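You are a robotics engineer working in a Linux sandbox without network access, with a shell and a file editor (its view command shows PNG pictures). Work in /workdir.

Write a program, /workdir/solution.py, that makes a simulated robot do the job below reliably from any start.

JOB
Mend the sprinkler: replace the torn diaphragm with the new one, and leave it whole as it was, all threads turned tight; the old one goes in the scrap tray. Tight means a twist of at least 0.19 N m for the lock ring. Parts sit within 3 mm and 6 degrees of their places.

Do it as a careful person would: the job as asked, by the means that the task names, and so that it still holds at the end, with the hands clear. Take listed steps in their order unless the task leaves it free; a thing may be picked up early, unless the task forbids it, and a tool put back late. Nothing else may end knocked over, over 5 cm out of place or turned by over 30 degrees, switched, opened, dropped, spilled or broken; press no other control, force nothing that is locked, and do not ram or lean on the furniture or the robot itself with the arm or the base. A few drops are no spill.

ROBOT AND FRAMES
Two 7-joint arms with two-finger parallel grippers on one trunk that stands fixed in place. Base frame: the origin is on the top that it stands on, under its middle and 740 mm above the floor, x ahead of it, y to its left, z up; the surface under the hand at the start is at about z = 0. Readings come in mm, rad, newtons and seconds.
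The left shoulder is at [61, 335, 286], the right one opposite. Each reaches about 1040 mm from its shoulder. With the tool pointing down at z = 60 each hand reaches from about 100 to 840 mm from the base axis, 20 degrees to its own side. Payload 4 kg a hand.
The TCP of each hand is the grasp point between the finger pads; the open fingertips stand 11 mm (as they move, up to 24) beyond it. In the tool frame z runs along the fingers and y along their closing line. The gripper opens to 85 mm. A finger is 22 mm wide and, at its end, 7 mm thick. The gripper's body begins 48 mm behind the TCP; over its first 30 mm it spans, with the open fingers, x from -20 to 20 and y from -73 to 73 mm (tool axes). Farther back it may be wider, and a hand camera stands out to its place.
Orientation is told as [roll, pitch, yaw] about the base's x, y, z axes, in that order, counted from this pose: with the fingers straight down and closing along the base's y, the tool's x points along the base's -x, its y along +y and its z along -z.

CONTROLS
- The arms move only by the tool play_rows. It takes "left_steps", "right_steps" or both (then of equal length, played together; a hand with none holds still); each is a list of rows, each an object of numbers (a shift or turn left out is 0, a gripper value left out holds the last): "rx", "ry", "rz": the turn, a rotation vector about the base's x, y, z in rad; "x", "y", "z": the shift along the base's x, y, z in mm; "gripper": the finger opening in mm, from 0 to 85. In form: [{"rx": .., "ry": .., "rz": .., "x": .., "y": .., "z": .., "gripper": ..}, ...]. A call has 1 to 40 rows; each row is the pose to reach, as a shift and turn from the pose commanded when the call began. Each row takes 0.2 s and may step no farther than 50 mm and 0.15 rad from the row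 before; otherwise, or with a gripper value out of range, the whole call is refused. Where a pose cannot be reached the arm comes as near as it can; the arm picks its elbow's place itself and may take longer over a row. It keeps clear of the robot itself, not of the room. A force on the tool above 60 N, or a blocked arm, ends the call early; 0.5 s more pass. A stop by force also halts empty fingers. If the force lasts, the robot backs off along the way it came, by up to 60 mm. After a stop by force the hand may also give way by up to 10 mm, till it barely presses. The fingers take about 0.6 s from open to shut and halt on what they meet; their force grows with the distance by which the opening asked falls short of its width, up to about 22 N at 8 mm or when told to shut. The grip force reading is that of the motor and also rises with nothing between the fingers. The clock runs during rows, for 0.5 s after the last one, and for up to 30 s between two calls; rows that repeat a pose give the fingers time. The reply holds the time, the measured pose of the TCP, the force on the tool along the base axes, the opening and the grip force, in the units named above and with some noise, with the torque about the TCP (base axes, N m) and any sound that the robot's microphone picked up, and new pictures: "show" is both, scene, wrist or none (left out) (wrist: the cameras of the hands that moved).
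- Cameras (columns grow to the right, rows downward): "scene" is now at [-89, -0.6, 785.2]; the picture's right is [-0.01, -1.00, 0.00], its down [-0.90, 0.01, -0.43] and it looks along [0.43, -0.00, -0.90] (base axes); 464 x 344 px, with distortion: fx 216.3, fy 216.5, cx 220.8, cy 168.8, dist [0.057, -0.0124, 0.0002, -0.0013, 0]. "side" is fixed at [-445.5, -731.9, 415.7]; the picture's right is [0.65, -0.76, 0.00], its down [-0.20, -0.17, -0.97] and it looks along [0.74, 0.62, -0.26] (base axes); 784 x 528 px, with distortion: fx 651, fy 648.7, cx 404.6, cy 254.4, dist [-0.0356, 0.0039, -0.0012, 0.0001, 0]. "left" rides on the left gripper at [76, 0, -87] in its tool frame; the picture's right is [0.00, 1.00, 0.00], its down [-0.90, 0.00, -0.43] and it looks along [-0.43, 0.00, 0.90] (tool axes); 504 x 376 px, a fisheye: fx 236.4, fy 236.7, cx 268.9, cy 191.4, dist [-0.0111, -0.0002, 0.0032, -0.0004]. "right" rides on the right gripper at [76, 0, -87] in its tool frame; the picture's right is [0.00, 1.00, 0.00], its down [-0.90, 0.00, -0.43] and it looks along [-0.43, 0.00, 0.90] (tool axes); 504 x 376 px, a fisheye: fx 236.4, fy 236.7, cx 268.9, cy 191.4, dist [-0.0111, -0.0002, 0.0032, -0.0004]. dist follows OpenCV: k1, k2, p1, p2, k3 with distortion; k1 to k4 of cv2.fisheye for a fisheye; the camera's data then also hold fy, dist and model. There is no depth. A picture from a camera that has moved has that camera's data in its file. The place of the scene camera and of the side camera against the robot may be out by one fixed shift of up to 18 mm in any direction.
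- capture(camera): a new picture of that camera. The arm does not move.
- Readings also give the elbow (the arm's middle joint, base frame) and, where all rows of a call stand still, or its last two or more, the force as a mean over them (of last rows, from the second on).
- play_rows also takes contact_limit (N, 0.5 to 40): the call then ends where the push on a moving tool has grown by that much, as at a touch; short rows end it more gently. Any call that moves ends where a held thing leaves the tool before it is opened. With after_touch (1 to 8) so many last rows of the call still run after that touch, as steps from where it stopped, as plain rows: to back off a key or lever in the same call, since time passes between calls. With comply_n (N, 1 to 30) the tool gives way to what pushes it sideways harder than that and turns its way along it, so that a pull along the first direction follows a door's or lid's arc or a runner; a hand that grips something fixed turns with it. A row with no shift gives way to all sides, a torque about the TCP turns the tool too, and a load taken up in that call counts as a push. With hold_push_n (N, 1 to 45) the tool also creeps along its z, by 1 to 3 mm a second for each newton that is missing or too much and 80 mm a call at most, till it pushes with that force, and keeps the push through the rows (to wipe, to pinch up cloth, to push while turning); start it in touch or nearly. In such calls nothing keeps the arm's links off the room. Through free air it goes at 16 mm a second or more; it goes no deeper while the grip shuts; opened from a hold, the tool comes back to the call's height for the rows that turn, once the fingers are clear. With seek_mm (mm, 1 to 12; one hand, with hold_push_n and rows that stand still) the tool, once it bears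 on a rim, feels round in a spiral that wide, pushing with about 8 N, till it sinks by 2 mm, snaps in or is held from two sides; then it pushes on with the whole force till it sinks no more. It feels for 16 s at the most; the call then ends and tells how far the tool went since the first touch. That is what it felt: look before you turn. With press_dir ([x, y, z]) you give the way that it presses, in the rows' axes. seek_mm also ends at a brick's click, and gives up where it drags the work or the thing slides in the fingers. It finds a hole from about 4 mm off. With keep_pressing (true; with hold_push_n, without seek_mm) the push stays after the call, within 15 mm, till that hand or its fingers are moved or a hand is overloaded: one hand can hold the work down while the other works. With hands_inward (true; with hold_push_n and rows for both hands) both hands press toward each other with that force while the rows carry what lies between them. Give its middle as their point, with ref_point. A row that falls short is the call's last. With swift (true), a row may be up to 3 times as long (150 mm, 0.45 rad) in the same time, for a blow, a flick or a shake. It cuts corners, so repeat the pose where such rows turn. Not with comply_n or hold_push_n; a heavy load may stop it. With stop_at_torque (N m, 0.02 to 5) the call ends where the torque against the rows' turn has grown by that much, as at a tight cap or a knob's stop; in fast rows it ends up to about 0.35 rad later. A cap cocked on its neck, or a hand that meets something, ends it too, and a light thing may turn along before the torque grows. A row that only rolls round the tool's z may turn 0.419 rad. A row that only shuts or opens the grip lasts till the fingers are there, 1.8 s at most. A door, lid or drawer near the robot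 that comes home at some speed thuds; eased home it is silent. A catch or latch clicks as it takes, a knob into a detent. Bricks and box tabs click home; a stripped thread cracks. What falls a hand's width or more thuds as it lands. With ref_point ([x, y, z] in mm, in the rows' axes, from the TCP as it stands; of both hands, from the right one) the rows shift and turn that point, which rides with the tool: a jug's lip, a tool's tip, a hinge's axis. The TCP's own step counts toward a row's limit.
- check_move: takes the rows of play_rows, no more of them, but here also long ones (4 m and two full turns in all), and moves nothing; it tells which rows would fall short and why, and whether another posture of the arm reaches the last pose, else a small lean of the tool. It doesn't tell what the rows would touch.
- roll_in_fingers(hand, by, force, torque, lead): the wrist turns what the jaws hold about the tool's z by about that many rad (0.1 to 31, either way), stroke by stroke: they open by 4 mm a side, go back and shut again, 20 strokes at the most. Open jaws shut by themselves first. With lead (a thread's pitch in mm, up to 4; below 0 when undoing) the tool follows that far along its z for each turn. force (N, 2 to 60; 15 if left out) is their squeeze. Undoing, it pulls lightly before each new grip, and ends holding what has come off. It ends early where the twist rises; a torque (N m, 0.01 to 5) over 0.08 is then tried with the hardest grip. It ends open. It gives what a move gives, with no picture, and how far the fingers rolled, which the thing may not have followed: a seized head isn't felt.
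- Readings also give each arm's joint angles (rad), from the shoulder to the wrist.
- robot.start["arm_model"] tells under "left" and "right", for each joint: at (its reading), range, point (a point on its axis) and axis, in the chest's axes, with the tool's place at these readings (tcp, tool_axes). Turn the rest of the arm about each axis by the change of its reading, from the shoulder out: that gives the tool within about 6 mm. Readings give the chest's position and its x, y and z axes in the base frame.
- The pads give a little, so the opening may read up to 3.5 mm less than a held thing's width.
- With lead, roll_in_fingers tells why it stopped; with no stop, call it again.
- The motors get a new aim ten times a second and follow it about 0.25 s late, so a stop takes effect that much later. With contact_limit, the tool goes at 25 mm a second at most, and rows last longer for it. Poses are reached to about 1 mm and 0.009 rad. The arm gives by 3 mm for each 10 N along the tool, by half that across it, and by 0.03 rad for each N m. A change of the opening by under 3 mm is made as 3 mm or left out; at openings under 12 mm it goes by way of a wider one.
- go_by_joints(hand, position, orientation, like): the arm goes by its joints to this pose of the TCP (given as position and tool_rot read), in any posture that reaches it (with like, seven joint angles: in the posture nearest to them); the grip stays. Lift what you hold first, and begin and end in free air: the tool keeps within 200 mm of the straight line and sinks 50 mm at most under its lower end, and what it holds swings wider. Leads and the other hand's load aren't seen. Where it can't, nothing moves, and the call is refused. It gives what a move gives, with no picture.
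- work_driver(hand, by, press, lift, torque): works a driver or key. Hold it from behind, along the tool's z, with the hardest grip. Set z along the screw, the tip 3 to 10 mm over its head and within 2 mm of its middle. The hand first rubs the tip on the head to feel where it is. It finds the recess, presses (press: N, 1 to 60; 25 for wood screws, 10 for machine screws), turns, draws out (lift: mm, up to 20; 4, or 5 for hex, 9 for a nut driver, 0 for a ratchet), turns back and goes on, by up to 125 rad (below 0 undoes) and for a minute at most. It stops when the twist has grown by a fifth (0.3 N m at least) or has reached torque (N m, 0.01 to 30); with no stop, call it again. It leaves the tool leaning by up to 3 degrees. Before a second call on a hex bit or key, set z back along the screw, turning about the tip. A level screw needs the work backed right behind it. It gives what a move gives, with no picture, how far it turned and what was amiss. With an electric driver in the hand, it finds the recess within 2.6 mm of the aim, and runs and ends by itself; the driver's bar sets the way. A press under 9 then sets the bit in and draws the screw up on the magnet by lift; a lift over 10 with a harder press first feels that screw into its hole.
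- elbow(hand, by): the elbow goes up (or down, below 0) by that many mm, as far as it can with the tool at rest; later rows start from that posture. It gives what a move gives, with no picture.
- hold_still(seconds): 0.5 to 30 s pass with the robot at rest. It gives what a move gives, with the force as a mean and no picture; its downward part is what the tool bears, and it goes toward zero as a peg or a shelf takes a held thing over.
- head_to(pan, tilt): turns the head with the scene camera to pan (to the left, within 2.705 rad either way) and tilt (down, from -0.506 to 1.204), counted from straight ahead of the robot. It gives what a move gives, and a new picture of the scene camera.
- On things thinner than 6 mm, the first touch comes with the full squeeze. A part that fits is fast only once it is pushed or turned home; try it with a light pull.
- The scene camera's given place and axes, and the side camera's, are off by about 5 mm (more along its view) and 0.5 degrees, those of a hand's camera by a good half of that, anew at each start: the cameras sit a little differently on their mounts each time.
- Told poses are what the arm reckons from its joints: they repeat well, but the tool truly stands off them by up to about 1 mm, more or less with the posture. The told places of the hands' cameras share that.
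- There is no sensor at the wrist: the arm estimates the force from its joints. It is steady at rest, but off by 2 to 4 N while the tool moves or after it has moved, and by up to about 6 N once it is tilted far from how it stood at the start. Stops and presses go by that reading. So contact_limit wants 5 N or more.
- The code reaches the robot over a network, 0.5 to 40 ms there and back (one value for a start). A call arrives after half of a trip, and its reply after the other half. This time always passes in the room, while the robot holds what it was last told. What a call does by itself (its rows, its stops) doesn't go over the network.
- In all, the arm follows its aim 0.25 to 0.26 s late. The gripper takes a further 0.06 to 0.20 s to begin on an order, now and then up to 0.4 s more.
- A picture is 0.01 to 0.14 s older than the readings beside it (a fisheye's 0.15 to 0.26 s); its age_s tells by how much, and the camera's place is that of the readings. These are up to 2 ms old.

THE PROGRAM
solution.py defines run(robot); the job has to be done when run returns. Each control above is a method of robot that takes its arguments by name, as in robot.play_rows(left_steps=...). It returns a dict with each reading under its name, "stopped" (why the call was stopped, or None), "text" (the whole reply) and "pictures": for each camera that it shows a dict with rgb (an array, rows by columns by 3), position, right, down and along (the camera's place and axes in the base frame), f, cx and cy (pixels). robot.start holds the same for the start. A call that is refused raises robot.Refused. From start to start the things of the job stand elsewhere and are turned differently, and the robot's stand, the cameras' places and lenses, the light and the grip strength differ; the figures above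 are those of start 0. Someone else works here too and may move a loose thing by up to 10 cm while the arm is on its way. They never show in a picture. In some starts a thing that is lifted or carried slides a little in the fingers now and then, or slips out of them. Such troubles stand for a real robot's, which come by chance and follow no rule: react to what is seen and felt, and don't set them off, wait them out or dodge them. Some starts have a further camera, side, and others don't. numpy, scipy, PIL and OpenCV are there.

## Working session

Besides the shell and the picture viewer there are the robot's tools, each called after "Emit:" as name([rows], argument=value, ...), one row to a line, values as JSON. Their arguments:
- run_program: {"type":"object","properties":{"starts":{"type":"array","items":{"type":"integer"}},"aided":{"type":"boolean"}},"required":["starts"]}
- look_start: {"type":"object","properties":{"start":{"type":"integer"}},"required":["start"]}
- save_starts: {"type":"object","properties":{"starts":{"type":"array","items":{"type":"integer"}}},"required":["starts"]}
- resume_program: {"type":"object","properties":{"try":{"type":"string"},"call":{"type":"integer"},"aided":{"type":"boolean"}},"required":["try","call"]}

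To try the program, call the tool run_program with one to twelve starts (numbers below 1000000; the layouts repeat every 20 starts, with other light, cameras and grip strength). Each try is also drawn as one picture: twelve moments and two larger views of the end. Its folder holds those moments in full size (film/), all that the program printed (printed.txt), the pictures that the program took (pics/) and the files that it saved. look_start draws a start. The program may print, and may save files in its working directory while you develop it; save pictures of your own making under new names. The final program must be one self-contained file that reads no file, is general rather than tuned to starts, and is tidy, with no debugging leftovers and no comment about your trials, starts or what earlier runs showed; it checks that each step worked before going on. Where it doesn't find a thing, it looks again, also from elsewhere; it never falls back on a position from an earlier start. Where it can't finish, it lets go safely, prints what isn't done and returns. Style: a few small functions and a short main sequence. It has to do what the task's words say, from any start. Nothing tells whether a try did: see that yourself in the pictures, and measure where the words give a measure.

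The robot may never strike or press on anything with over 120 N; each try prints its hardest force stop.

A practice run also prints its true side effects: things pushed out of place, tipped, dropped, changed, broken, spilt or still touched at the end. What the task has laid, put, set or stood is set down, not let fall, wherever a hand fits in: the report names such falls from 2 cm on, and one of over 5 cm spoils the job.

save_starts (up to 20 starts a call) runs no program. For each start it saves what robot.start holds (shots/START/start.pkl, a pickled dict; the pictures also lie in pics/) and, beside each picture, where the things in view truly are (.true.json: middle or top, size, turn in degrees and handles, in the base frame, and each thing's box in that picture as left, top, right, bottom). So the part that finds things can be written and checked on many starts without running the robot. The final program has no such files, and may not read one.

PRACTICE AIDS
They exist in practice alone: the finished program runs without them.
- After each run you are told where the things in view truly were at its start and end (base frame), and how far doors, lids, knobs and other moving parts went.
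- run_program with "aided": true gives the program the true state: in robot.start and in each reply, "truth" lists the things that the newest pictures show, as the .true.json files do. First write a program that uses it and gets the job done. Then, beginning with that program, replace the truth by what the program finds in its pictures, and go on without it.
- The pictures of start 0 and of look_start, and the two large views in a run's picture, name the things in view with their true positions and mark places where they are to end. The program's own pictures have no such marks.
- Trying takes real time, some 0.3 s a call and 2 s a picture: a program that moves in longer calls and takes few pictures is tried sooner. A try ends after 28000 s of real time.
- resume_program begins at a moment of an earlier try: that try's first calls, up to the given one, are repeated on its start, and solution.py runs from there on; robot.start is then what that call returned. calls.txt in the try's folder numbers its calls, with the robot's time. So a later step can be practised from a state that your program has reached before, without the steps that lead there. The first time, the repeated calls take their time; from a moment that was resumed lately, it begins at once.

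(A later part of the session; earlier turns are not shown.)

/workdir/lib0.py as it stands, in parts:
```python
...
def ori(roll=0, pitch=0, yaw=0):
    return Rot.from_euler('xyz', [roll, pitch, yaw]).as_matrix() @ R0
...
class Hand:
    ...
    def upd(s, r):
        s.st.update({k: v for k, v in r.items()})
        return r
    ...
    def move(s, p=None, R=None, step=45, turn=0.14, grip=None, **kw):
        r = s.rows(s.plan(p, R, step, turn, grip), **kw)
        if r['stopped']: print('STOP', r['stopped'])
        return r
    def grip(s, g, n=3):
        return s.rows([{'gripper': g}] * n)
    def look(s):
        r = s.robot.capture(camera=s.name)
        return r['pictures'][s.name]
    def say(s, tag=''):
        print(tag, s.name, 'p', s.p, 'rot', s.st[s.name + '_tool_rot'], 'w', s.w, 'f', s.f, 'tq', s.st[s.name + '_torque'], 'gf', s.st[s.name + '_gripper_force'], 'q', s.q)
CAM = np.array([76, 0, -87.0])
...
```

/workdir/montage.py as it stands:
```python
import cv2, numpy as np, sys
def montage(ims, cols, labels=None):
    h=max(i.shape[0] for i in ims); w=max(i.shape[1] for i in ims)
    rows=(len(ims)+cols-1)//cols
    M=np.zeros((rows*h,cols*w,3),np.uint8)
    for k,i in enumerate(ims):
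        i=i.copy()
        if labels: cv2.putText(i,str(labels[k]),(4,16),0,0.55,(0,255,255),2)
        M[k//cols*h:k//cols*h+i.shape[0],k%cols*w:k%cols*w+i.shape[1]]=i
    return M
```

```bash
cd /workdir; grep -v "^left_\|^chest\|^head\|elbow\|'diaphragm'\|bonnet" runs/003_start1/printed.txt | cut -c1-220; cat runs/003_start1/calls.txt
```

```text
 right p [260.  120.2  72.2] rot [-0.002, 0.0, 0.0] w 85.1 f [-1.4 -0.3  0.8] tq [-0.04, -0.31, 0.06] gf 0.1 q [ 0.923  0.745 -0.365  1.649  0.34   0.812  1.705]
     {'name': 'lock ring', 'centre': [260.0, 120.0, 60.0], 'size': [60.0, 60.0, 20.0], 'yaw': -90.0, 'tilt': 0, 'foot_top_z': [50.0, 70.0]}
 right p [259.8 120.   72.8] rot [0.0, 0.0, 0.0] w 60.1 f [-1.1  0.2  1.3] tq [0.09, -0.27, 0.04] gf 28.8 q [ 0.923  0.744 -0.365  1.651  0.34   0.812  1.705]
     {'name': 'lock ring', 'centre': [260.0, 120.0, 60.0], 'size': [60.0, 60.0, 20.0], 'yaw': -90.0, 'tilt': 0, 'foot_top_z': [50.0, 70.0]}
time: 26.4
right_position: [259.8, 120.3, 74.5]
right_tool_rot: [0.002, 0.002, -0.003]
right_contact_force: [-0.5, -1.2, 0.9]
right_mean force: [-0.62, -1.11, 0.86]
right_torque: [0.3, -0.24, 0.09]
right_width: 75.2
right_gripper_force: 0.1
right_joint angles: [0.862, 0.759, -0.466, 1.649, 0.429, 0.834, 1.63]
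fingers rolled: -3.142
strokes: 3
{'left_mean force': [0.0, 0.05, -0.19], 'right_mean force': [-0.62, -1.11, 0.86], 'fingers rolled': -3.142, 'strokes': 3}
     {'name': 'lock ring', 'centre': [260.0, 120.0, 62.0], 'size': [60.0, 60.0, 20.0], 'yaw': 90.0, 'tilt': 0, 'foot_top_z': [52.0, 72.0]}
time: 47.6
right_position: [259.8, 120.3, 76.4]
right_tool_rot: [-0.002, 0.005, -0.005]
right_contact_force: [0.3, 0.7, 1.0]
right_mean force: [0.23, 0.72, 0.95]
right_torque: [0.08, -0.05, 0.12]
right_width: 73.9
right_gripper_force: 0.2
right_joint angles: [0.819, 0.778, -0.541, 1.641, 0.489, 0.866, 1.581]
fingers rolled: -3.142
strokes: 3
{'left_mean force': [0.04, 0.05, -0.15], 'right_mean force': [0.23, 0.72, 0.95], 'fingers rolled': -3.142, 'strokes': 3}
     {'name': 'lock ring', 'centre': [260.0, 120.0, 63.0], 'size': [60.0, 60.0, 20.0], 'yaw': -90.0, 'tilt': 0, 'foot_top_z': [53.0, 73.0]}
time: 68.8
right_position: [259.9, 120.2, 78.2]
right_tool_rot: [-0.012, 0.006, -0.005]
right_contact_force: [-0.1, 0.3, -0.3]
right_mean force: [-0.14, 0.3, -0.33]
right_torque: [0.01, -0.15, 0.09]
right_width: 73.9
right_gripper_force: 0.1
right_joint angles: [0.796, 0.794, -0.592, 1.627, 0.529, 0.901, 1.546]
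fingers rolled: -3.142
strokes: 3
{'left_mean force': [-0.04, 0.03, -0.17], 'right_mean force': [-0.14, 0.3, -0.33], 'fingers rolled': -3.142, 'strokes': 3}
     {'name': 'lock ring', 'centre': [260.0, 120.0, 65.0], 'size': [60.0, 60.0, 20.0], 'yaw': 89.0, 'tilt': 0, 'foot_top_z': [55.0, 75.0]}
time: 90.5
right_position: [260.2, 120.5, 79.9]
right_tool_rot: [-0.016, 0.004, -0.005]
right_contact_force: [0.0, -0.6, 0.3]
right_mean force: [-0.04, -0.56, 0.27]
right_torque: [0.1, -0.05, 0.18]
right_width: 73.9
right_gripper_force: 0.1
right_joint angles: [0.778, 0.803, -0.625, 1.62, 0.56, 0.922, 1.522]
fingers rolled: -3.142
strokes: 3
{'left_mean force': [-0.06, 0.04, -0.1], 'right_mean force': [-0.04, -0.56, 0.27], 'fingers rolled': -3.142, 'strokes': 3}
     {'name': 'lock ring', 'centre': [260.0, 120.0, 66.0], 'size': [60.0, 60.0, 20.0], 'yaw': -91.0, 'tilt': 0, 'foot_top_z': [56.0, 76.0]}
1 2.0 s play_rows
2 3.1 s play_rows
3 3.8 s play_rows
4 3.8 s capture
5 5.3 s play_rows
6 5.3 s capture
7 26.4 s roll_in_fingers
8 26.4 s capture
9 47.6 s roll_in_fingers
10 47.6 s capture
11 68.8 s roll_in_fingers
12 68.8 s capture
13 90.5 s roll_in_fingers
14 90.5 s capture
```

View /workdir/runs/003_start1/film.png

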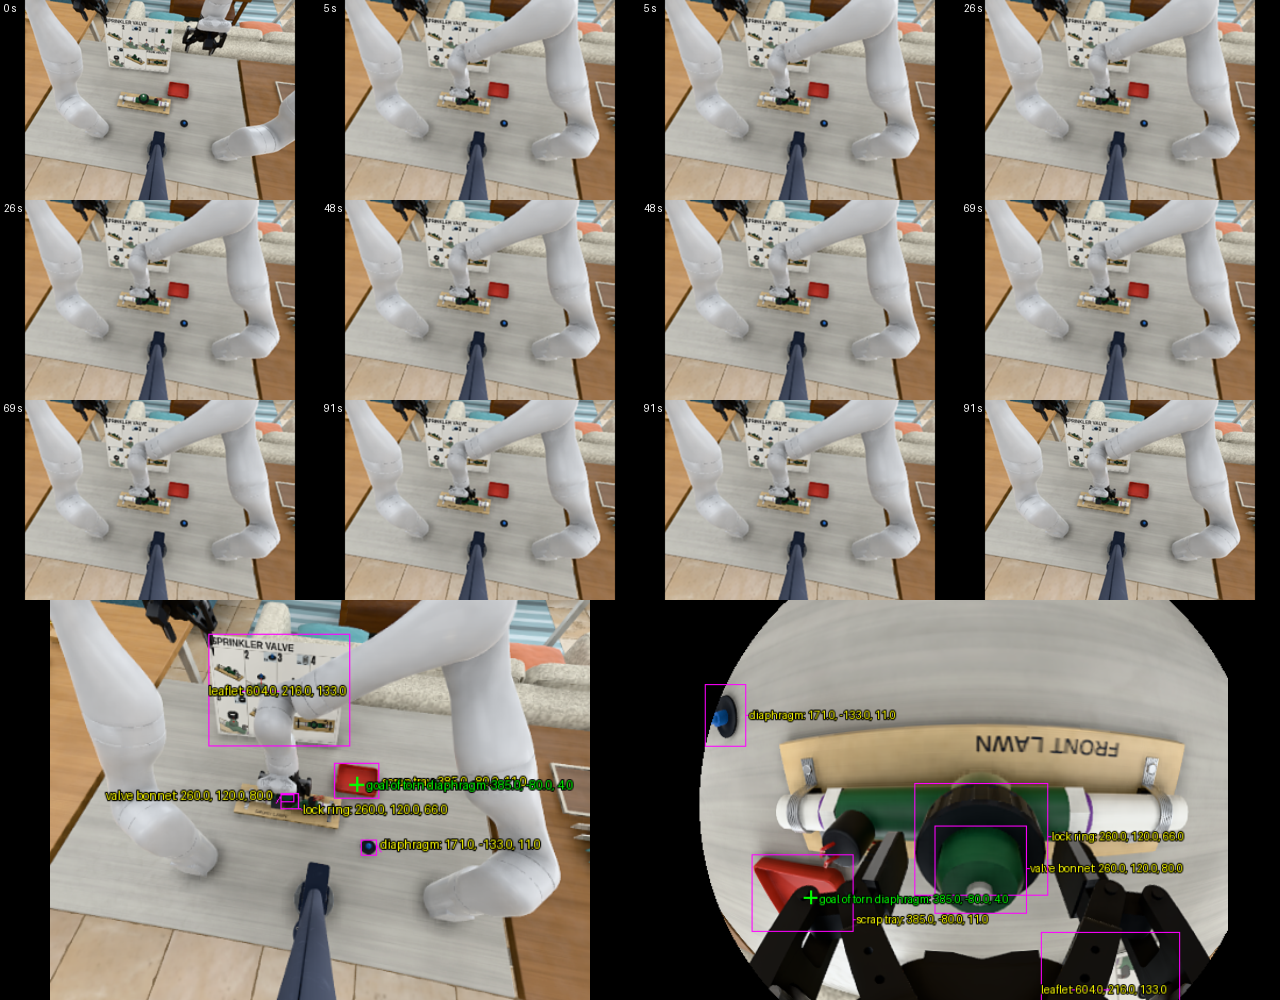

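```bash
cd /workdir; cat >> lib0.py <<'E'
def truth(r, skip=('leaflet', 'valve scrap', 'scrap tray')):
    out = {}
    for t in r.get('truth', []) if isinstance(r.get('truth'), list) else r.get('truth', {}).get('things', []):
        out[t['name']] = t
        if t['name'] not in skip: print('    ', t['name'], {k: v for k, v in t.items() if k not in ('box', 'name')})
    return out
def extra(r):
    return [l for l in r['text'].split('\n') if not l.startswith(('left_', 'right_', 'chest', 'head', 'time')) and 'joints allow' not in l]
E
cat > e3.py <<'E'
def run(robot):
    st = dict(robot.start)
    L, H = Hand(robot, 'left', st), Hand(robot, 'right', st)
    for k in range(8):
        r = H.upd(robot.roll_in_fingers(hand='right', by=-2, force=30, lead=-3.0, torque=1.0))
        H.say(); print(extra(r), r['stopped'])
        r = robot.capture(camera='right'); truth(r)
        if H.w < 62: break
    H.move(H.p + [0, 0, 50], step=10); H.say()
    r = robot.capture(camera='right'); truth(r)
E
cat lib0.py e3.py > solution.py
```

```text
(no output)
```

Emit:
resume_program(try="003_start1", call=14, aided=true)

```text
start 1: the program ran to its end; ended at 125 s after 6 calls; force stops 0; side effects: valve ring is still touched; picture: runs/004_start1/film.png
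truly, at the start (base frame, mm): diaphragm middle [171.0, -133.0, 11.0], turned -86.0 degrees; valve bonnet middle [260.0, 120.0, 80.0], turned -90.0 degrees; lock ring middle [260.0, 120.0, 60.0], turned -90.0 degrees; valve scrap top [385.0, -80.0, 4.0], turned -90.0 degrees; leaflet middle [604.0, 216.0, 133.0], turned -87.0 degrees; scrap tray middle [385.0, -80.0, 11.0], turned -90.0 degrees
truly, at the end (base frame, mm): diaphragm middle [171.0, -133.0, 11.0], turned -86.0 degrees; valve bonnet middle [260.0, 120.0, 80.0], turned -90.0 degrees; lock ring middle [260.0, 120.0, 123.0], turned 124.0 degrees; valve scrap top [385.0, -80.0, 4.0], turned -90.0 degrees; scrap tray middle [385.0, -80.0, 11.0], turned -90.0 degrees; leaflet middle [604.0, 216.0, 133.0], turned -87.0 degrees
 right p [259.6 120.3  80.5] rot [-0.025, 0.017, 0.939] w 74.8 f [-0.1 -1.4  0.3] tq [0.26, 0.11, 0.04] gf 0.1 q [ 0.681  0.89  -0.852  1.607  0.768  1.037  2.3  ]
['fingers rolled: -2.007', 'strokes: 3'] None
     diaphragm {'centre': [171.0, -133.0, 11.0], 'size': [44.0, 44.0, 22.0], 'yaw': -86.0, 'tilt': 0, 'foot_top_z': [0.0, 22.0]}
     valve bonnet {'centre': [260.0, 120.0, 80.0], 'size': [44.0, 44.0, 37.0], 'yaw': -90.0, 'tilt': 0, 'foot_top_z': [61.0, 98.0]}
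     lock ring {'centre': [260.0, 120.0, 67.0], 'size': [60.0, 60.0, 20.0], 'yaw': 24.0, 'tilt': 0, 'foot_top_z': [57.0, 77.0]}
 right p [260.5 120.9  87. ] rot [-0.012, 0.03, 1.641] w 59.6 f [-0.1 -0.9 -0.4] tq [0.08, 0.0, 0.06] gf 32.7 q [ 0.618  0.955 -1.009  1.599  0.89   1.134  2.916]
['fingers rolled: -1.763', 'strokes: 2', 'stopped: it has come off its thread and is still held'] it has come off its thread and is still held
     diaphragm {'centre': [171.0, -133.0, 11.0], 'size': [44.0, 44.0, 22.0], 'yaw': -86.0, 'tilt': 0, 'foot_top_z': [0.0, 22.0]}
     valve bonnet {'centre': [260.0, 120.0, 80.0], 'size': [44.0, 44.0, 37.0], 'yaw': -90.0, 'tilt': 0, 'foot_top_z': [61.0, 98.0]}
     lock ring {'centre': [261.0, 120.0, 73.0], 'size': [60.0, 60.0, 20.0], 'yaw': 124.0, 'tilt': 1, 'foot_top_z': [62.0, 84.0]}
 right p [260.1 120.6 137. ] rot [-0.011, 0.03, 1.641] w 59.6 f [ 0.6 -0.1  0.5] tq [0.12, -0.02, -0.04] gf 32.8 q [ 0.599  0.887 -1.063  1.548  0.819  1.23   2.967]
     diaphragm {'centre': [171.0, -133.0, 11.0], 'size': [44.0, 44.0, 22.0], 'yaw': -86.0, 'tilt': 0, 'foot_top_z': [0.0, 22.0]}
     valve bonnet {'centre': [260.0, 120.0, 80.0], 'size': [44.0, 44.0, 37.0], 'yaw': -90.0, 'tilt': 0, 'foot_top_z': [61.0, 98.0]}
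     lock ring {'centre': [260.0, 120.0, 124.0], 'size': [60.0, 60.0, 20.0], 'yaw': 124.0, 'tilt': 1, 'foot_top_z': [113.0, 134.0]}
     torn diaphragm {'centre': [260.0, 120.0, 69.0], 'size': [44.0, 44.0, 22.0], 'yaw': -90.0, 'tilt': 0, 'foot_top_z': [58.0, 80.0]}
```

```bash
cd /workdir; cat > e4.py <<'E'
def run(robot):
    st = dict(robot.start)
    L, H = Hand(robot, 'left', st), Hand(robot, 'right', st)
    H.move([260, 120, 160]); 
    H.move([260, -20, 160], ori()); H.say()
    r = robot.capture(camera='right'); truth(r)
    H.move([260, -100, 160], ori())
    H.move([260, -100, 45], ori())
    H.move([260, -100, 15], contact_limit=6, step=5); H.say()
    H.grip(80)
    H.move([260, -100, 60], ori())
    r = robot.capture(camera='right'); truth(r)
    H.move([260, -100, 160], ori())
    H.move([260, 120, 160], ori())
    H.move([260, 120, 115], ori())
    r = robot.capture(camera='right'); truth(r)
    H.move([260, 120, 98], ori())
    H.grip(25); H.say()
    r = robot.capture(camera='right'); truth(r)
    H.move([260, 120, 108], ori(), step=3); H.say()
    H.move([260, 120, 150], ori(), step=10); H.say()
    r = robot.capture(camera='right'); truth(r)
    H.move([260, -10, 150], ori())
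    H.move([260, -10, 55], ori())
    H.move([260, -10, 25], contact_limit=6, step=5); H.say()
    H.grip(60)
    H.move([260, -10, 80], ori())
    r = robot.capture(camera='right'); truth(r)
    H.move([260, -10, 150], ori())
    for p, R in (([260, 120, 150], ori()), ([260, 120, 110], ori()), ([270, 120, 125], ori(0,-0.6,0))):
        H.move(p, R); H.say()
        r = robot.capture(camera='right'); truth(r)
E
cat lib0.py e4.py > solution.py; cat runs/004_start1/calls.txt | tail -3
```

```text
18 123.0 s capture
19 124.5 s play_rows
20 124.6 s capture
```

Emit:
resume_program(try="004_start1", call=20, aided=true)

```text
start 1: the program ran to its end; ended at 154 s after 32 calls; force stops 0; side effects: none; picture: runs/005_start1/film.png
truly, at the start (base frame, mm): diaphragm middle [171.0, -133.0, 11.0], turned -86.0 degrees; valve bonnet middle [260.0, 120.0, 80.0], turned -90.0 degrees; lock ring middle [260.0, 120.0, 60.0], turned -90.0 degrees; valve scrap top [385.0, -80.0, 4.0], turned -90.0 degrees; leaflet middle [604.0, 216.0, 133.0], turned -87.0 degrees; scrap tray middle [385.0, -80.0, 11.0], turned -90.0 degrees
truly, at the end (base frame, mm): diaphragm middle [171.0, -133.0, 11.0], turned -86.0 degrees; valve spring middle [260.0, 119.0, 81.0], turned -90.0 degrees; valve bonnet middle [116.0, -8.0, 19.0], turned -90.0 degrees; lock ring middle [260.0, -100.0, 10.0], turned 31.0 degrees; torn diaphragm middle [260.0, 119.0, 69.0], turned -90.0 degrees; valve scrap top [385.0, -80.0, 4.0], turned -90.0 degrees; scrap tray middle [385.0, -80.0, 11.0], turned -90.0 degrees; leaflet middle [604.0, 216.0, 133.0], turned -87.0 degrees
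0.0, 'tilt': 0, 'foot_top_z': [58.0, 80.0]}
 right p [259.6 120.8 148.6] rot [-0.007, 0.0, 0.005] w 60.1 f [ 0.3 -2.4  1.5] tq [0.38, -0.1, 0.15] gf 0.0 q [ 0.71   0.724 -0.754  1.557  0.541  1.086  1.548]
     diaphragm {'centre': [171.0, -133.0, 11.0], 'size': [44.0, 44.0, 22.0], 'yaw': -86.0, 'tilt': 0, 'foot_top_z': [0.0, 22.0]}
     valve spring {'centre': [260.0, 119.0, 81.0], 'size': [14.0, 14.0, 16.0], 'yaw': -90.0, 'tilt': 0, 'foot_top_z': [73.0, 89.0]}
     valve bonnet {'centre': [116.0, -8.0, 19.0], 'size': [44.0, 44.0, 37.0], 'yaw': -90.0, 'tilt': 99, 'foot_top_z': [-5.0, 44.0]}
     lock ring {'centre': [260.0, -100.0, 10.0], 'size': [60.0, 60.0, 20.0], 'yaw': 31.0, 'tilt': 0, 'foot_top_z': [0.0, 20.0]}
     torn diaphragm {'centre': [260.0, 119.0, 69.0], 'size': [44.0, 44.0, 22.0], 'yaw': -90.0, 'tilt': 0, 'foot_top_z': [58.0, 80.0]}
 right p [260.9 120.3 111.2] rot [0.003, 0.0, -0.004] w 60.1 f [ 0.5 -1.1  1.3] tq [0.08, -0.09, 0.04] gf 0.0 q [ 0.719  0.77  -0.721  1.611  0.583  0.983  1.508]
     diaphragm {'centre': [171.0, -133.0, 11.0], 'size': [44.0, 44.0, 22.0], 'yaw': -86.0, 'tilt': 0, 'foot_top_z': [0.0, 22.0]}
     valve spring {'centre': [260.0, 119.0, 81.0], 'size': [14.0, 14.0, 16.0], 'yaw': -90.0, 'tilt': 0, 'foot_top_z': [73.0, 89.0]}
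     valve bonnet {'centre': [116.0, -8.0, 19.0], 'size': [44.0, 44.0, 37.0], 'yaw': -90.0, 'tilt': 99, 'foot_top_z': [-5.0, 44.0]}
     lock ring {'centre': [260.0, -100.0, 10.0], 'size': [60.0, 60.0, 20.0], 'yaw': 31.0, 'tilt': 0, 'foot_top_z': [0.0, 20.0]}
     torn diaphragm {'centre': [260.0, 119.0, 69.0], 'size': [44.0, 44.0, 22.0], 'yaw': -90.0, 'tilt': 0, 'foot_top_z': [58.0, 80.0]}
 right p [270.2 118.8 124.1] rot [-0.002, -0.604, 0.003] w 60.1 f [-0.6 -0.3  0.5] tq [0.04, -0.07, 0.04] gf 0.1 q [ 1.241  0.682 -0.375  1.806  1.065  1.014  0.859]
     diaphragm {'centre': [171.0, -133.0, 11.0], 'size': [44.0, 44.0, 22.0], 'yaw': -86.0, 'tilt': 0, 'foot_top_z': [0.0, 22.0]}
     valve spring {'centre': [260.0, 119.0, 81.0], 'size': [14.0, 14.0, 16.0], 'yaw': -90.0, 'tilt': 0, 'foot_top_z': [73.0, 89.0]}
     valve bonnet {'centre': [116.0, -8.0, 19.0], 'size': [44.0, 44.0, 37.0], 'yaw': -90.0, 'tilt': 99, 'foot_top_z': [-5.0, 44.0]}
     lock ring {'centre': [260.0, -100.0, 10.0], 'size': [60.0, 60.0, 20.0], 'yaw': 31.0, 'tilt': 0, 'foot_top_z': [0.0, 20.0]}
     torn diaphragm {'centre': [260.0, 119.0, 69.0], 'size': [44.0, 44.0, 22.0], 'yaw': -90.0, 'tilt': 0, 'foot_top_z': [58.0, 80.0]}
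```

```bash
cd /workdir; grep -v "  diaphragm\|lock ring" runs/005_start1/printed.txt | cut -c1-170 | head -30; tail -33 runs/005_start1/calls.txt | tr '\n' ';'; python3 -c "
from montage import *
import glob
fs=sorted(glob.glob('runs/005_start1/pics/*right.png'))
print(fs)
ims=[cv2.imread(f)[100:340,150:390] for f in fs[-8:]]
ims=[cv2.resize(i,None,fx=1.6,fy=1.6,interpolation=cv2.INTER_CUBIC) for i in ims]
cv2.imwrite('v/c.png',montage(ims,4))
"
```

```text
 right p [260.2 -19.9 159.4] rot [0.002, 0.002, 0.004] w 59.6 f [-0.4 -1.   0.6] tq [0.25, -0.11, 0.08] gf 32.6 q [ 0.401  0.461 -0.803  1.963  0.421  0.888  1.721]
     valve bonnet {'centre': [260.0, 120.0, 80.0], 'size': [44.0, 44.0, 37.0], 'yaw': -90.0, 'tilt': 0, 'foot_top_z': [61.0, 98.0]}
STOP stopped in row 6 (right hand): the force on the tool changed by as much as was asked; the commanded pose now lies on the row's line, as far along as the tool got
 right p [ 259.5 -100.7   23.9] rot [-0.002, 0.0, -0.002] w 59.6 f [1.4 0.7 0.8] tq [-0.18, 0.05, 0.04] gf 31.9 q [ 0.529  0.632 -0.436  2.311  0.815  0.353  1.468]
     valve bonnet {'centre': [260.0, 120.0, 80.0], 'size': [44.0, 44.0, 37.0], 'yaw': -90.0, 'tilt': 0, 'foot_top_z': [61.0, 98.0]}
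     valve bonnet {'centre': [260.0, 120.0, 80.0], 'size': [44.0, 44.0, 37.0], 'yaw': -90.0, 'tilt': 0, 'foot_top_z': [61.0, 98.0]}
     torn diaphragm {'centre': [260.0, 120.0, 69.0], 'size': [44.0, 44.0, 22.0], 'yaw': -90.0, 'tilt': 0, 'foot_top_z': [58.0, 80.0]}
 right p [259.9 119.6  98.1] rot [-0.002, 0.0, 0.002] w 36.1 f [-0.5  0.   0.9] tq [0.09, -0.23, 0.06] gf 32.8 q [ 0.737  0.785 -0.696  1.623  0.59   0.955  1.506]
     valve bonnet {'centre': [260.0, 119.0, 80.0], 'size': [44.0, 44.0, 37.0], 'yaw': -90.0, 'tilt': 0, 'foot_top_z': [61.0, 98.0]}
     torn diaphragm {'centre': [260.0, 119.0, 69.0], 'size': [44.0, 44.0, 22.0], 'yaw': -90.0, 'tilt': 0, 'foot_top_z': [58.0, 80.0]}
 right p [260.  119.8 108.4] rot [0.0, -0.002, 0.003] w 36.1 f [-0.7 -0.2 -0.2] tq [-0.01, -0.21, -0.03] gf 32.4 q [ 0.731  0.77  -0.707  1.613  0.578  0.977  1.515]
 right p [259.9 120.2 150.1] rot [0.0, 0.0, -0.006] w 36.1 f [-0.1 -0.9 -0.4] tq [0.2, -0.15, 0.11] gf 32.8 q [ 0.712  0.714 -0.744  1.562  0.529  1.075  1.546]
     valve bonnet {'centre': [260.0, 120.0, 132.0], 'size': [44.0, 44.0, 37.0], 'yaw': -90.0, 'tilt': 0, 'foot_top_z': [113.0, 150.0]}
     torn diaphragm {'centre': [260.0, 119.0, 69.0], 'size': [44.0, 44.0, 22.0], 'yaw': -90.0, 'tilt': 0, 'foot_top_z': [58.0, 80.0]}
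STOP stopped in row 2 (right hand): the force on the tool changed by as much as was asked; the commanded pose now lies on the row's line, as far along as the tool got
 right p [260.8  -6.9  70.3] rot [0.0, -0.003, 0.0] w 36.1 f [-0.4 -0.7  4.1] tq [0.12, -0.04, 0.14] gf 32.7 q [ 0.543  0.651 -0.672  2.037  0.654  0.674  1.496]
     valve spring {'centre': [260.0, 119.0, 81.0], 'size': [14.0, 14.0, 16.0], 'yaw': -90.0, 'tilt': 0, 'foot_top_z': [73.0, 89.0]}
     valve bonnet {'centre': [116.0, -8.0, 19.0], 'size': [44.0, 44.0, 37.0], 'yaw': -90.0, 'tilt': 99, 'foot_top_z': [-5.0, 44.0]}
     torn diaphragm {'centre': [260.0, 119.0, 69.0], 'size': [44.0, 44.0, 22.0], 'yaw': -90.0, 'tilt': 0, 'foot_top_z': [58.0, 80.0]}
 right p [259.6 120.8 148.6] rot [-0.007, 0.0, 0.005] w 60.1 f [ 0.3 -2.4  1.5] tq [0.38, -0.1, 0.15] gf 0.0 q [ 0.71   0.724 -0.754  1.557  0.541  1.086  1.548]
     valve spring {'centre': [260.0, 119.0, 81.0], 'size': [14.0, 14.0, 16.0], 'yaw': -90.0, 'tilt': 0, 'foot_top_z': [73.0, 89.0]}
     valve bonnet {'centre': [116.0, -8.0, 19.0], 'size': [44.0, 44.0, 37.0], 'yaw': -90.0, 'tilt': 99, 'foot_top_z': [-5.0, 44.0]}
     torn diaphragm {'centre': [260.0, 119.0, 69.0], 'size': [44.0, 44.0, 22.0], 'yaw': -90.0, 'tilt': 0, 'foot_top_z': [58.0, 80.0]}
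 right p [260.9 120.3 111.2] rot [0.003, 0.0, -0.004] w 60.1 f [ 0.5 -1.1  1.3] tq [0.08, -0.09, 0.04] gf 0.0 q [ 0.719  0.77  -0.721  1.611  0.583  0.983  1.508]
     valve spring {'centre': [260.0, 119.0, 81.0], 'size': [14.0, 14.0, 16.0], 'yaw': -90.0, 'tilt': 0, 'foot_top_z': [73.0, 89.0]}
     valve bonnet {'centre': [116.0, -8.0, 19.0], 'size': [44.0, 44.0, 37.0], 'yaw': -90.0, 'tilt': 99, 'foot_top_z': [-5.0, 44.0]}
     torn diaphragm {'centre': [260.0, 119.0, 69.0], 'size': [44.0, 44.0, 22.0], 'yaw': -90.0, 'tilt': 0, 'foot_top_z': [58.0, 80.0]}
 right p [270.2 118.8 124.1] rot [-0.002, -0.604, 0.003] w 60.1 f [-0.6 -0.3  0.5] tq [0.04, -0.07, 0.04] gf 0.1 q [ 1.241  0.682 -0.375  1.806  1.065  1.014  0.859]
     valve spring {'centre': [260.0, 119.0, 81.0], 'size': [14.0, 14.0, 16.0], 'yaw': -90.0, 'tilt': 0, 'foot_top_z': [73.0, 89.0]}
     valve bonnet {'centre': [116.0, -8.0, 19.0], 'size': [44.0, 44.0, 37.0], 'yaw': -90.0, 'tilt': 99, 'foot_top_z': [-5.0, 44.0]}
20 124.6 s capture;21 125.3 s play_rows;22 128.2 s play_rows;23 128.2 s capture;24 129.2 s play_rows;25 130.3 s play_rows;26 132.1 s play_rows;27 133.4 s play_rows;28 134.2 s play_rows;29 134.3 s capture;30 135.5 s play_rows;31 137.2 s play_rows;32 138.0 s play_rows;33 138.0 s capture;34 138.8 s play_rows;35 140.4 s play_rows;36 140.4 s capture;37 141.7 s play_rows;38 143.2 s play_rows;39 143.2 s capture;40 144.5 s play_rows;41 145.6 s play_rows;42 146.5 s play_rows;43 148.0 s play_rows;44 148.8 s play_rows;45 148.8 s capture;46 149.7 s play_rows;47 151.0 s play_rows;48 151.0 s capture;49 151.8 s play_rows;50 151.9 s capture;51 153.6 s play_rows;52 153.6 s capture;['runs/005_start1/pics/030_right.png', 'runs/005_start1/pics/033_right.png', 'runs/005_start1/pics/040_right.png', 'runs/005_start1/pics/045_right.png',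 'runs/005_start1/pics/048_right.png', 'runs/005_start1/pics/051_right.png', 'runs/005_start1/pics/058_right.png', 'runs/005_start1/pics/061_right.png', 'runs/005_start1/pics/063_right.png', 'runs/005_start1/pics/066_right.png']
```

View /workdir/v/c.png

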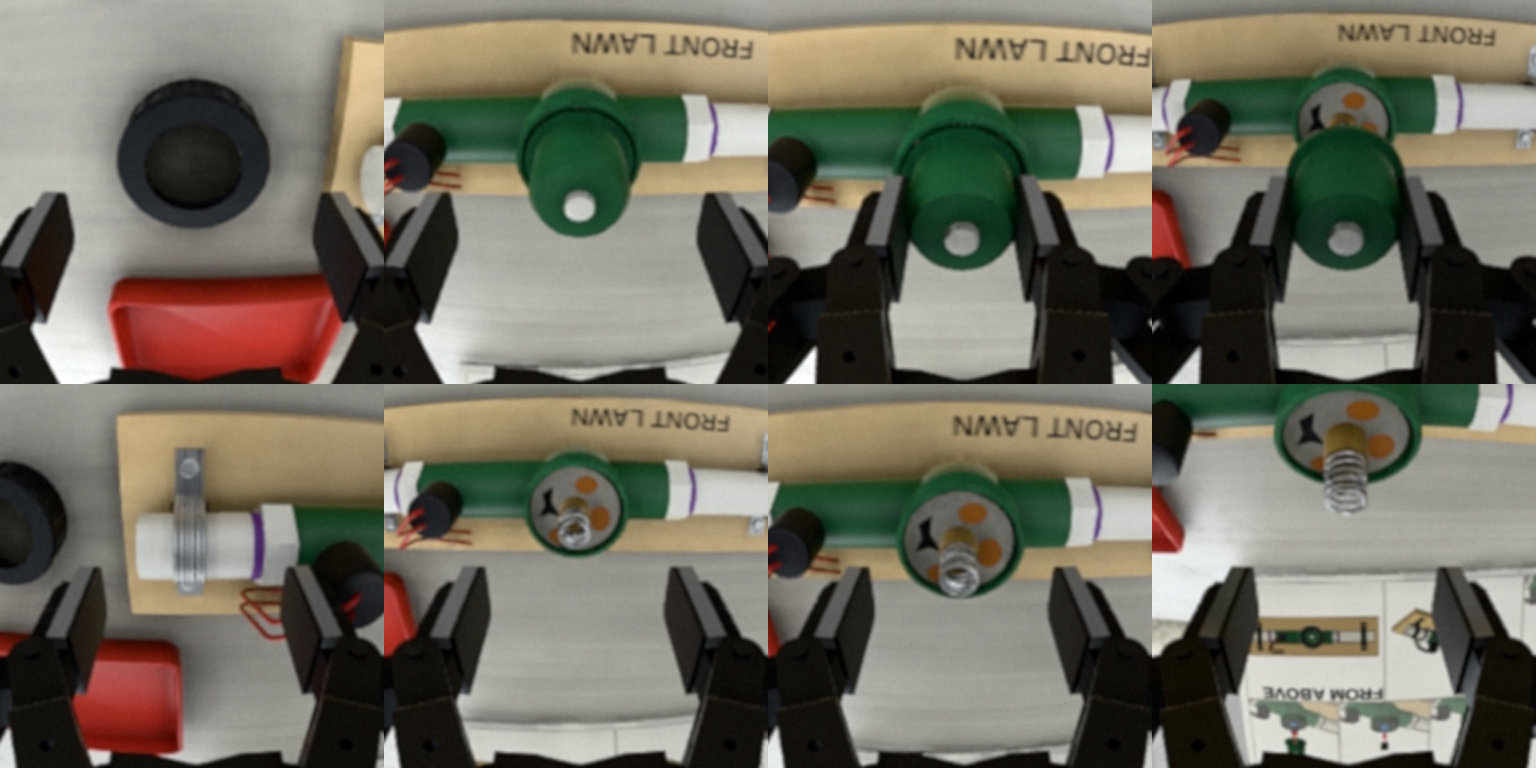

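```bash
cd /workdir; cat > cam.py <<'E'
import numpy as np, cv2, json
def load(path):
    p = json.load(open(path.replace('.png', '.json')))
    for k in ('position', 'right', 'down', 'along', 'dist'): p[k] = np.array(p[k], float)
    p['rgb'] = cv2.imread(path)[..., ::-1].copy()
    return p
def project(pic, P):
    d = np.asarray(P, float) - pic['position']
    x, y, z = d @ pic['right'], d @ pic['down'], d @ pic['along']
    k = pic['dist']
    if pic['model'] == 'fisheye':
        r = np.hypot(x, y) + 1e-9
        t = np.arctan2(r, z); t2 = t * t
        s = t * (1 + t2 * (k[0] + t2 * (k[1] + t2 * (k[2] + t2 * k[3])))) / r
        u, v = x * s, y * s
    else:
        z = np.maximum(z, 1e-3)
        x, y = x / z, y / z
        r2 = x * x + y * y
        s = 1 + r2 * (k[0] + r2 * (k[1] + r2 * k[4]))
        u = x * s + 2 * k[2] * x * y + k[3] * (r2 + 2 * x * x)
        v = y * s + k[2] * (r2 + 2 * y * y) + 2 * k[3] * x * y
    return np.stack([pic['cx'] + pic['f'] * u, pic['cy'] + pic['fy'] * v], -1)
def ray(pic, uv):
    K = np.array([[pic['f'], 0, pic['cx']], [0, pic['fy'], pic['cy']], [0, 0, 1]])
    uv = np.asarray(uv, float).reshape(-1, 1, 2)
    n = (cv2.fisheye.undistortPoints if pic['model'] == 'fisheye' else cv2.undistortPoints)(uv, K, pic['dist']).reshape(-1, 2)
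    d = n[:, :1] * pic['right'] + n[:, 1:] * pic['down'] + pic['along']
    return d / np.linalg.norm(d, axis=1, keepdims=True)
def on_plane(pic, uv, z):
    d = ray(pic, uv)
    return pic['position'] + d * ((z - pic['position'][2]) / d[:, 2:])
def ortho(pic, c, z, half, res):
    """rows: -x, cols: -y"""
    hx, hy = (half, half) if np.isscalar(half) else half
    gx = c[0] - np.arange(-hx, hx + res / 2, res); gy = c[1] - np.arange(-hy, hy + res / 2, res)
    X, Y = np.meshgrid(gx, gy, indexing='ij')
    uv = project(pic, np.stack([X, Y, np.full_like(X, z)], -1)).astype(np.float32)
    return cv2.remap(pic['rgb'], uv[..., 0], uv[..., 1], cv2.INTER_CUBIC), gx, gy
def triangulate(obs):
    A = np.zeros((3, 3)); b = np.zeros(3)
    for pic, uv in obs:
        d = ray(pic, uv)[0]; M = np.eye(3) - np.outer(d, d); A += M; b += M @ pic['position']
    return np.linalg.solve(A, b)
E
python3 -c "
from cam import *
from montage import *
p=load('runs/002_start1/pics/021_right.png')
im,gx,gy=ortho(p,(260,120),10,(90,200),0.5)
im=im[...,::-1].copy()
for x in range(180,351,20): r=int((gx[0]-x)/0.5); cv2.line(im,(0,r),(10,r),(0,0,255)); cv2.putText(im,str(x-260),(12,r+4),0,0.4,(0,0,255))
for y in range(-60,321,20): c=int((gy[0]-y)/0.5); cv2.line(im,(c,0),(c,10),(0,0,255)); cv2.putText(im,str(y-120),(c-12,22),0,0.4,(0,0,255))
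s=cv2.imread('shots/18/pics/000_side.png'); s2=cv2.imread('shots/16/pics/000_side.png');s3=cv2.imread('shots/3/pics/000_side.png')
cv2.imwrite('v/a.png',montage([im,s,s2,s3],2))
"
```

```text
(no output)
```

View /workdir/v/a.png

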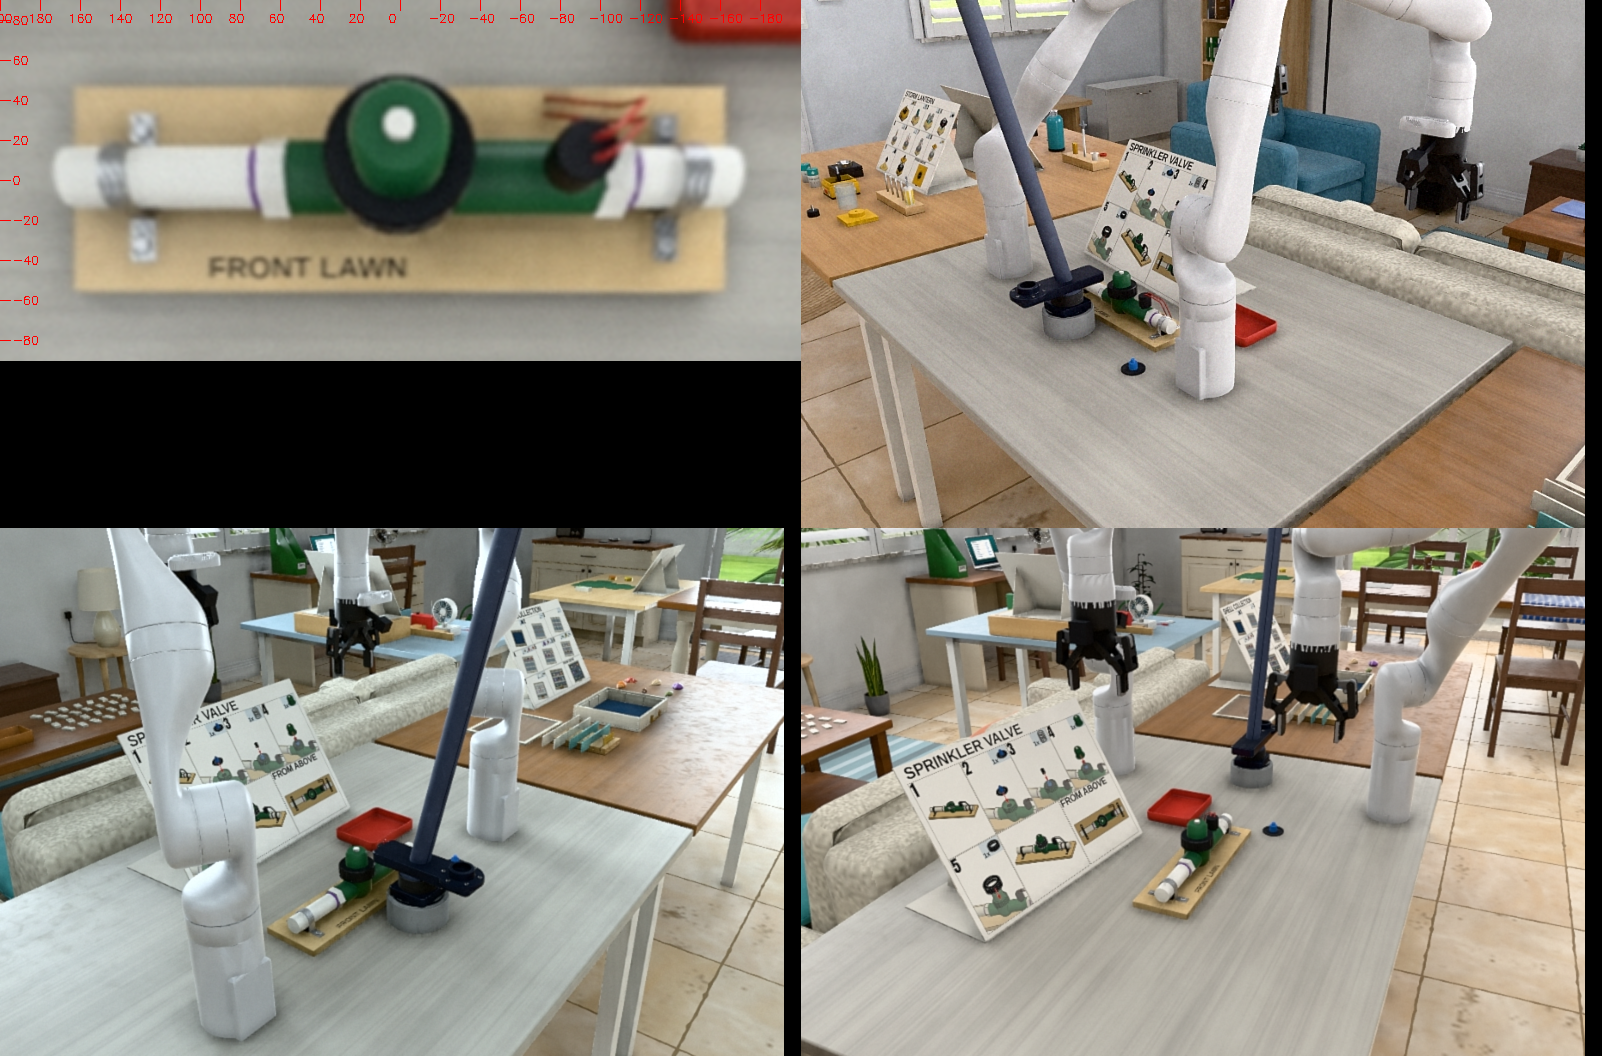

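```bash
cd /workdir; python3 -c "
from cam import *
from montage import *
ims=[]
def box(im,p,lo,hi,s,o,col=(0,0,255)):
    import itertools
    C=np.array(list(itertools.product(*zip(lo,hi))),float)
    for i in range(8):
        for j in range(i):
            if (C[i]!=C[j]).sum()==1:
                a,b=(project(p,C[[i,j]])-o+0.5)*s
                cv2.line(im,tuple(map(int,a)),tuple(map(int,b)),col,1)
for k in (0,18,16,3,5,9):
    p=load(f'shots/{k}/pics/000_side.png')
    c=project(p,[0,0,90]).astype(int); o=np.maximum(c-70,0)
    im=cv2.resize(p['rgb'][o[1]:o[1]+140,o[0]:o[0]+140,::-1],None,fx=3,fy=3,interpolation=cv2.INTER_CUBIC)
    box(im,p,(-100,-25,85),(65,25,105),3,o)
    ims.append(im)
cv2.imwrite('v/a.png',montage(ims,3))
"
```

```text
(no output)
```

View /workdir/v/a.png

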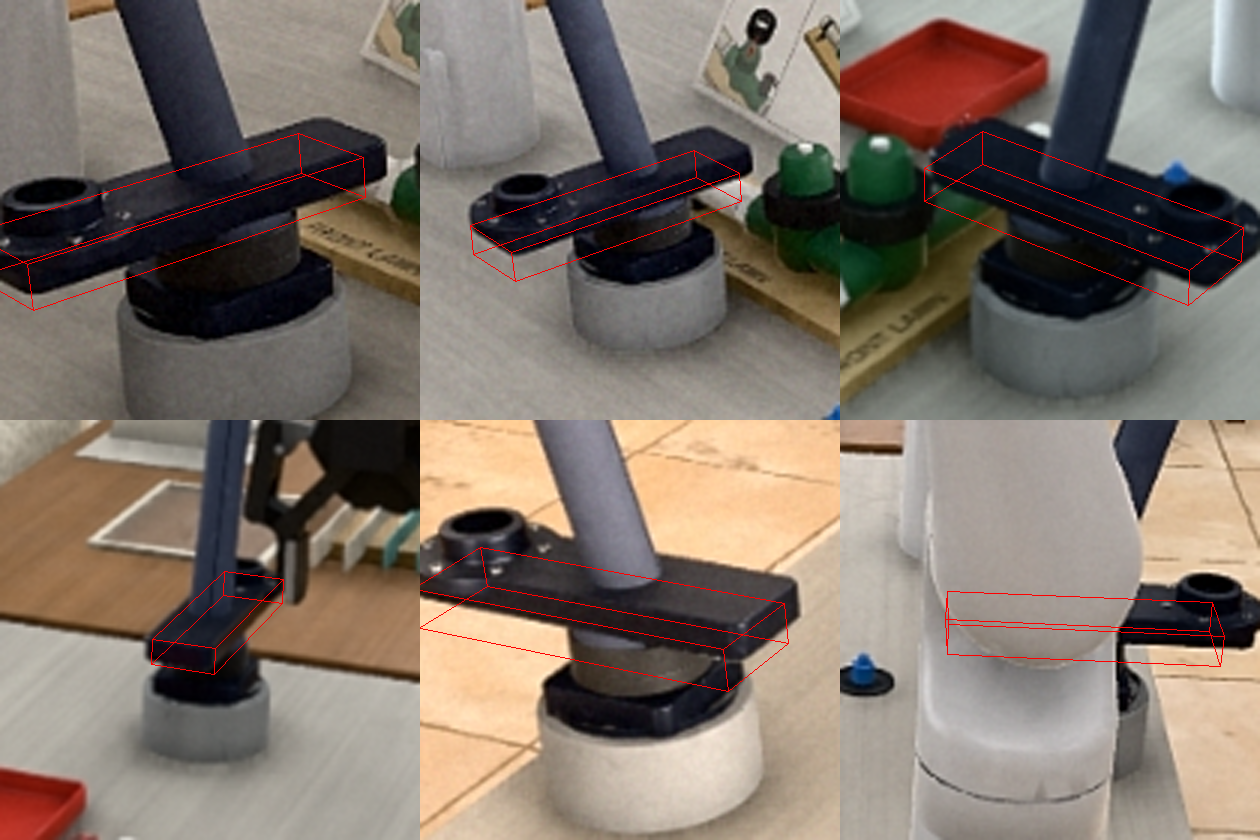

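```bash
cd /workdir; python3 - <<'E'
s=open('lib0.py').read()
s=s.replace("print('    ', t['name'], {k: v for k, v in t.items() if k not in ('box', 'name')})","line.append('%s %s y%d t%d' % (t['name'].replace('valve ',''), [int(v) for v in t['centre']], t['yaw'], t['tilt']))")
s=s.replace("    out = {}\n","    out = {}; line = []\n").replace("    return out\n","    print('      T:', '; '.join(line))\n    return out\n")
s=s.replace("print('STOP', r['stopped'])","print('STOP', r['stopped'][:90], extra(r)[1:])")
s=s.replace(", 'q', s.q)",")")
s=s.replace("        return r['pictures'][s.name]","        truth(r)\n        return r['pictures'][s.name]")
open('lib0.py','w').write(s)
E
cat > e5.py <<'E'
def run(robot):
    st = dict(robot.start)
    L, H = Hand(robot, 'left', st), Hand(robot, 'right', st)
    r = robot.check_move(right_steps=[{'x': -150, 'y': -100}, {'x': -150, 'y': -100, 'z': -78}, {'x': -150, 'y': -100, 'z': -78, 'rz': -1.5}]); print(r)
    H.move([380, 110, 150], ori())
    H.move([380, 110, 50], ori())
    H.move([380, 110, 25], contact_limit=6, step=5); H.say('bonnet down')
    H.grip(60)
    H.move([380, 110, 65], ori()); H.look()
    H.move([380, 110, 150], ori())
    H.move([260, 120, 150], ori(), grip=40)
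    H.move([260, 120, 110], ori()); H.look()
    H.move([260, 120, 88], ori()); H.look()
    H.grip(0); H.say('stem'); H.look()
    H.move([260, 120, 98], ori(), step=3); H.say(); H.look()
    H.move([260, 120, 140], ori()); H.say(); H.look()
    H.move([385, -80, 140], ori()); H.look()
    H.move([385, -80, 45], ori())
    H.move([385, -80, 25], contact_limit=6, step=5); H.say('old down')
    H.grip(40); H.look()
    H.move([385, -80, 70], ori()); H.look()
    H.move([385, -80, 140], ori())
    H.move([260, 120, 140], ori()); H.look()
    H.move([260, 120, 100], ori()); H.look()
    H.move([270, 120, 105], ori(0, -0.6, 0)); H.look()
    H.move([260, 120, 140], ori())
E
cat lib0.py e5.py > solution.py
```

```text
(no output)
```

Emit:
resume_program(try="005_start1", call=39, aided=true)

```text
start 1: the program ran to its end; ended at 171 s after 35 calls; force stops 0; side effects: none; picture: runs/006_start1/film.png
truly, at the start (base frame, mm): diaphragm middle [171.0, -133.0, 11.0], turned -86.0 degrees; valve bonnet middle [260.0, 120.0, 80.0], turned -90.0 degrees; lock ring middle [260.0, 120.0, 60.0], turned -90.0 degrees; valve scrap top [385.0, -80.0, 4.0], turned -90.0 degrees; leaflet middle [604.0, 216.0, 133.0], turned -87.0 degrees; scrap tray middle [385.0, -80.0, 11.0], turned -90.0 degrees
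truly, at the end (base frame, mm): diaphragm middle [171.0, -133.0, 11.0], turned -86.0 degrees; valve spring middle [386.0, -80.0, 27.0], turned -90.0 degrees; valve bonnet middle [380.0, 110.0, 19.0], turned -90.0 degrees; lock ring middle [260.0, -100.0, 10.0], turned 31.0 degrees; torn diaphragm middle [386.0, -80.0, 15.0], turned -90.0 degrees; valve scrap top [385.0, -80.0, 4.0], turned -90.0 degrees; scrap tray middle [385.0, -80.0, 11.0], turned -90.0 degrees; leaflet middle [604.0, 216.0, 133.0], turned -87.0 degrees
 -133, 11] y-86 t0; spring [260, 119, 81] y-90 t0; bonnet [380, 110, 19] y-90 t0; lock ring [260, -100, 10] y31 t0; torn diaphragm [260, 119, 69] y-90 t0
      T: diaphragm [171, -133, 11] y-86 t0; spring [260, 119, 81] y-90 t0; bonnet [380, 110, 19] y-90 t0; lock ring [260, -100, 10] y31 t0; torn diaphragm [260, 119, 69] y-90 t0
stem right p [259.2 119.4  88.1] rot [-0.001, 0.005, 0.004] w 13.6 f [-0.1  0.2  0.5] tq [0.04, -0.05, 0.09] gf 32.6
      T: diaphragm [171, -133, 11] y-86 t0; spring [260, 119, 81] y-90 t0; bonnet [380, 110, 19] y-90 t0; lock ring [260, -100, 10] y31 t0; torn diaphragm [260, 119, 69] y-90 t0
 right p [260.9 120.1  98.2] rot [0.0, -0.003, 0.003] w 13.6 f [-0.2 -1.1  0.4] tq [0.13, -0.06, -0.03] gf 32.7
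      T: diaphragm [171, -133, 11] y-86 t0; spring [262, 120, 91] y-90 t1; bonnet [380, 110, 19] y-90 t0; lock ring [260, -100, 10] y31 t0; torn diaphragm [262, 120, 79] y-90 t0
 right p [259.6 120.2 140.6] rot [-0.002, -0.002, -0.005] w 13.6 f [-0.4 -1.   0.5] tq [0.18, -0.1, 0.06] gf 32.6
      T: diaphragm [171, -133, 11] y-86 t0; spring [261, 120, 134] y-90 t0; bonnet [380, 110, 19] y-90 t0; lock ring [260, -100, 10] y31 t0; torn diaphragm [261, 120, 121] y-90 t0
      T: diaphragm [171, -133, 11] y-86 t0; spring [386, -81, 132] y-90 t0; bonnet [380, 110, 19] y-90 t0; lock ring [260, -100, 10] y31 t0; torn diaphragm [386, -81, 120] y-90 t1
STOP stopped in row 4 (right hand): the force on the tool changed by as much as was asked; the  []
old down right p [385.7 -79.9  33.9] rot [0.0, -0.005, 0.005] w 13.6 f [-0.4  0.6  0.8] tq [-0.02, -0.08, 0.12] gf 32.7
      T: diaphragm [171, -133, 11] y-86 t0; spring [386, -80, 27] y-90 t0; bonnet [380, 110, 19] y-90 t0; lock ring [260, -100, 10] y31 t0; torn diaphragm [386, -80, 15] y-90 t0
      T: diaphragm [171, -133, 11] y-86 t0; spring [386, -80, 27] y-90 t0; bonnet [380, 110, 19] y-90 t0; lock ring [260, -100, 10] y31 t0; torn diaphragm [386, -80, 15] y-90 t0
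      T: diaphragm [171, -133, 11] y-86 t0; spring [386, -80, 27] y-90 t0; bonnet [380, 110, 19] y-90 t0; lock ring [260, -100, 10] y31 t0; torn diaphragm [386, -80, 15] y-90 t0
      T: diaphragm [171, -133, 11] y-86 t0; spring [386, -80, 27] y-90 t0; bonnet [380, 110, 19] y-90 t0; lock ring [260, -100, 10] y31 t0; torn diaphragm [386, -80, 15] y-90 t0
      T: diaphragm [171, -133, 11] y-86 t0; spring [386, -80, 27] y-90 t0; bonnet [380, 110, 19] y-90 t0; lock ring [260, -100, 10] y31 t0; torn diaphragm [386, -80, 15] y-90 t0
```

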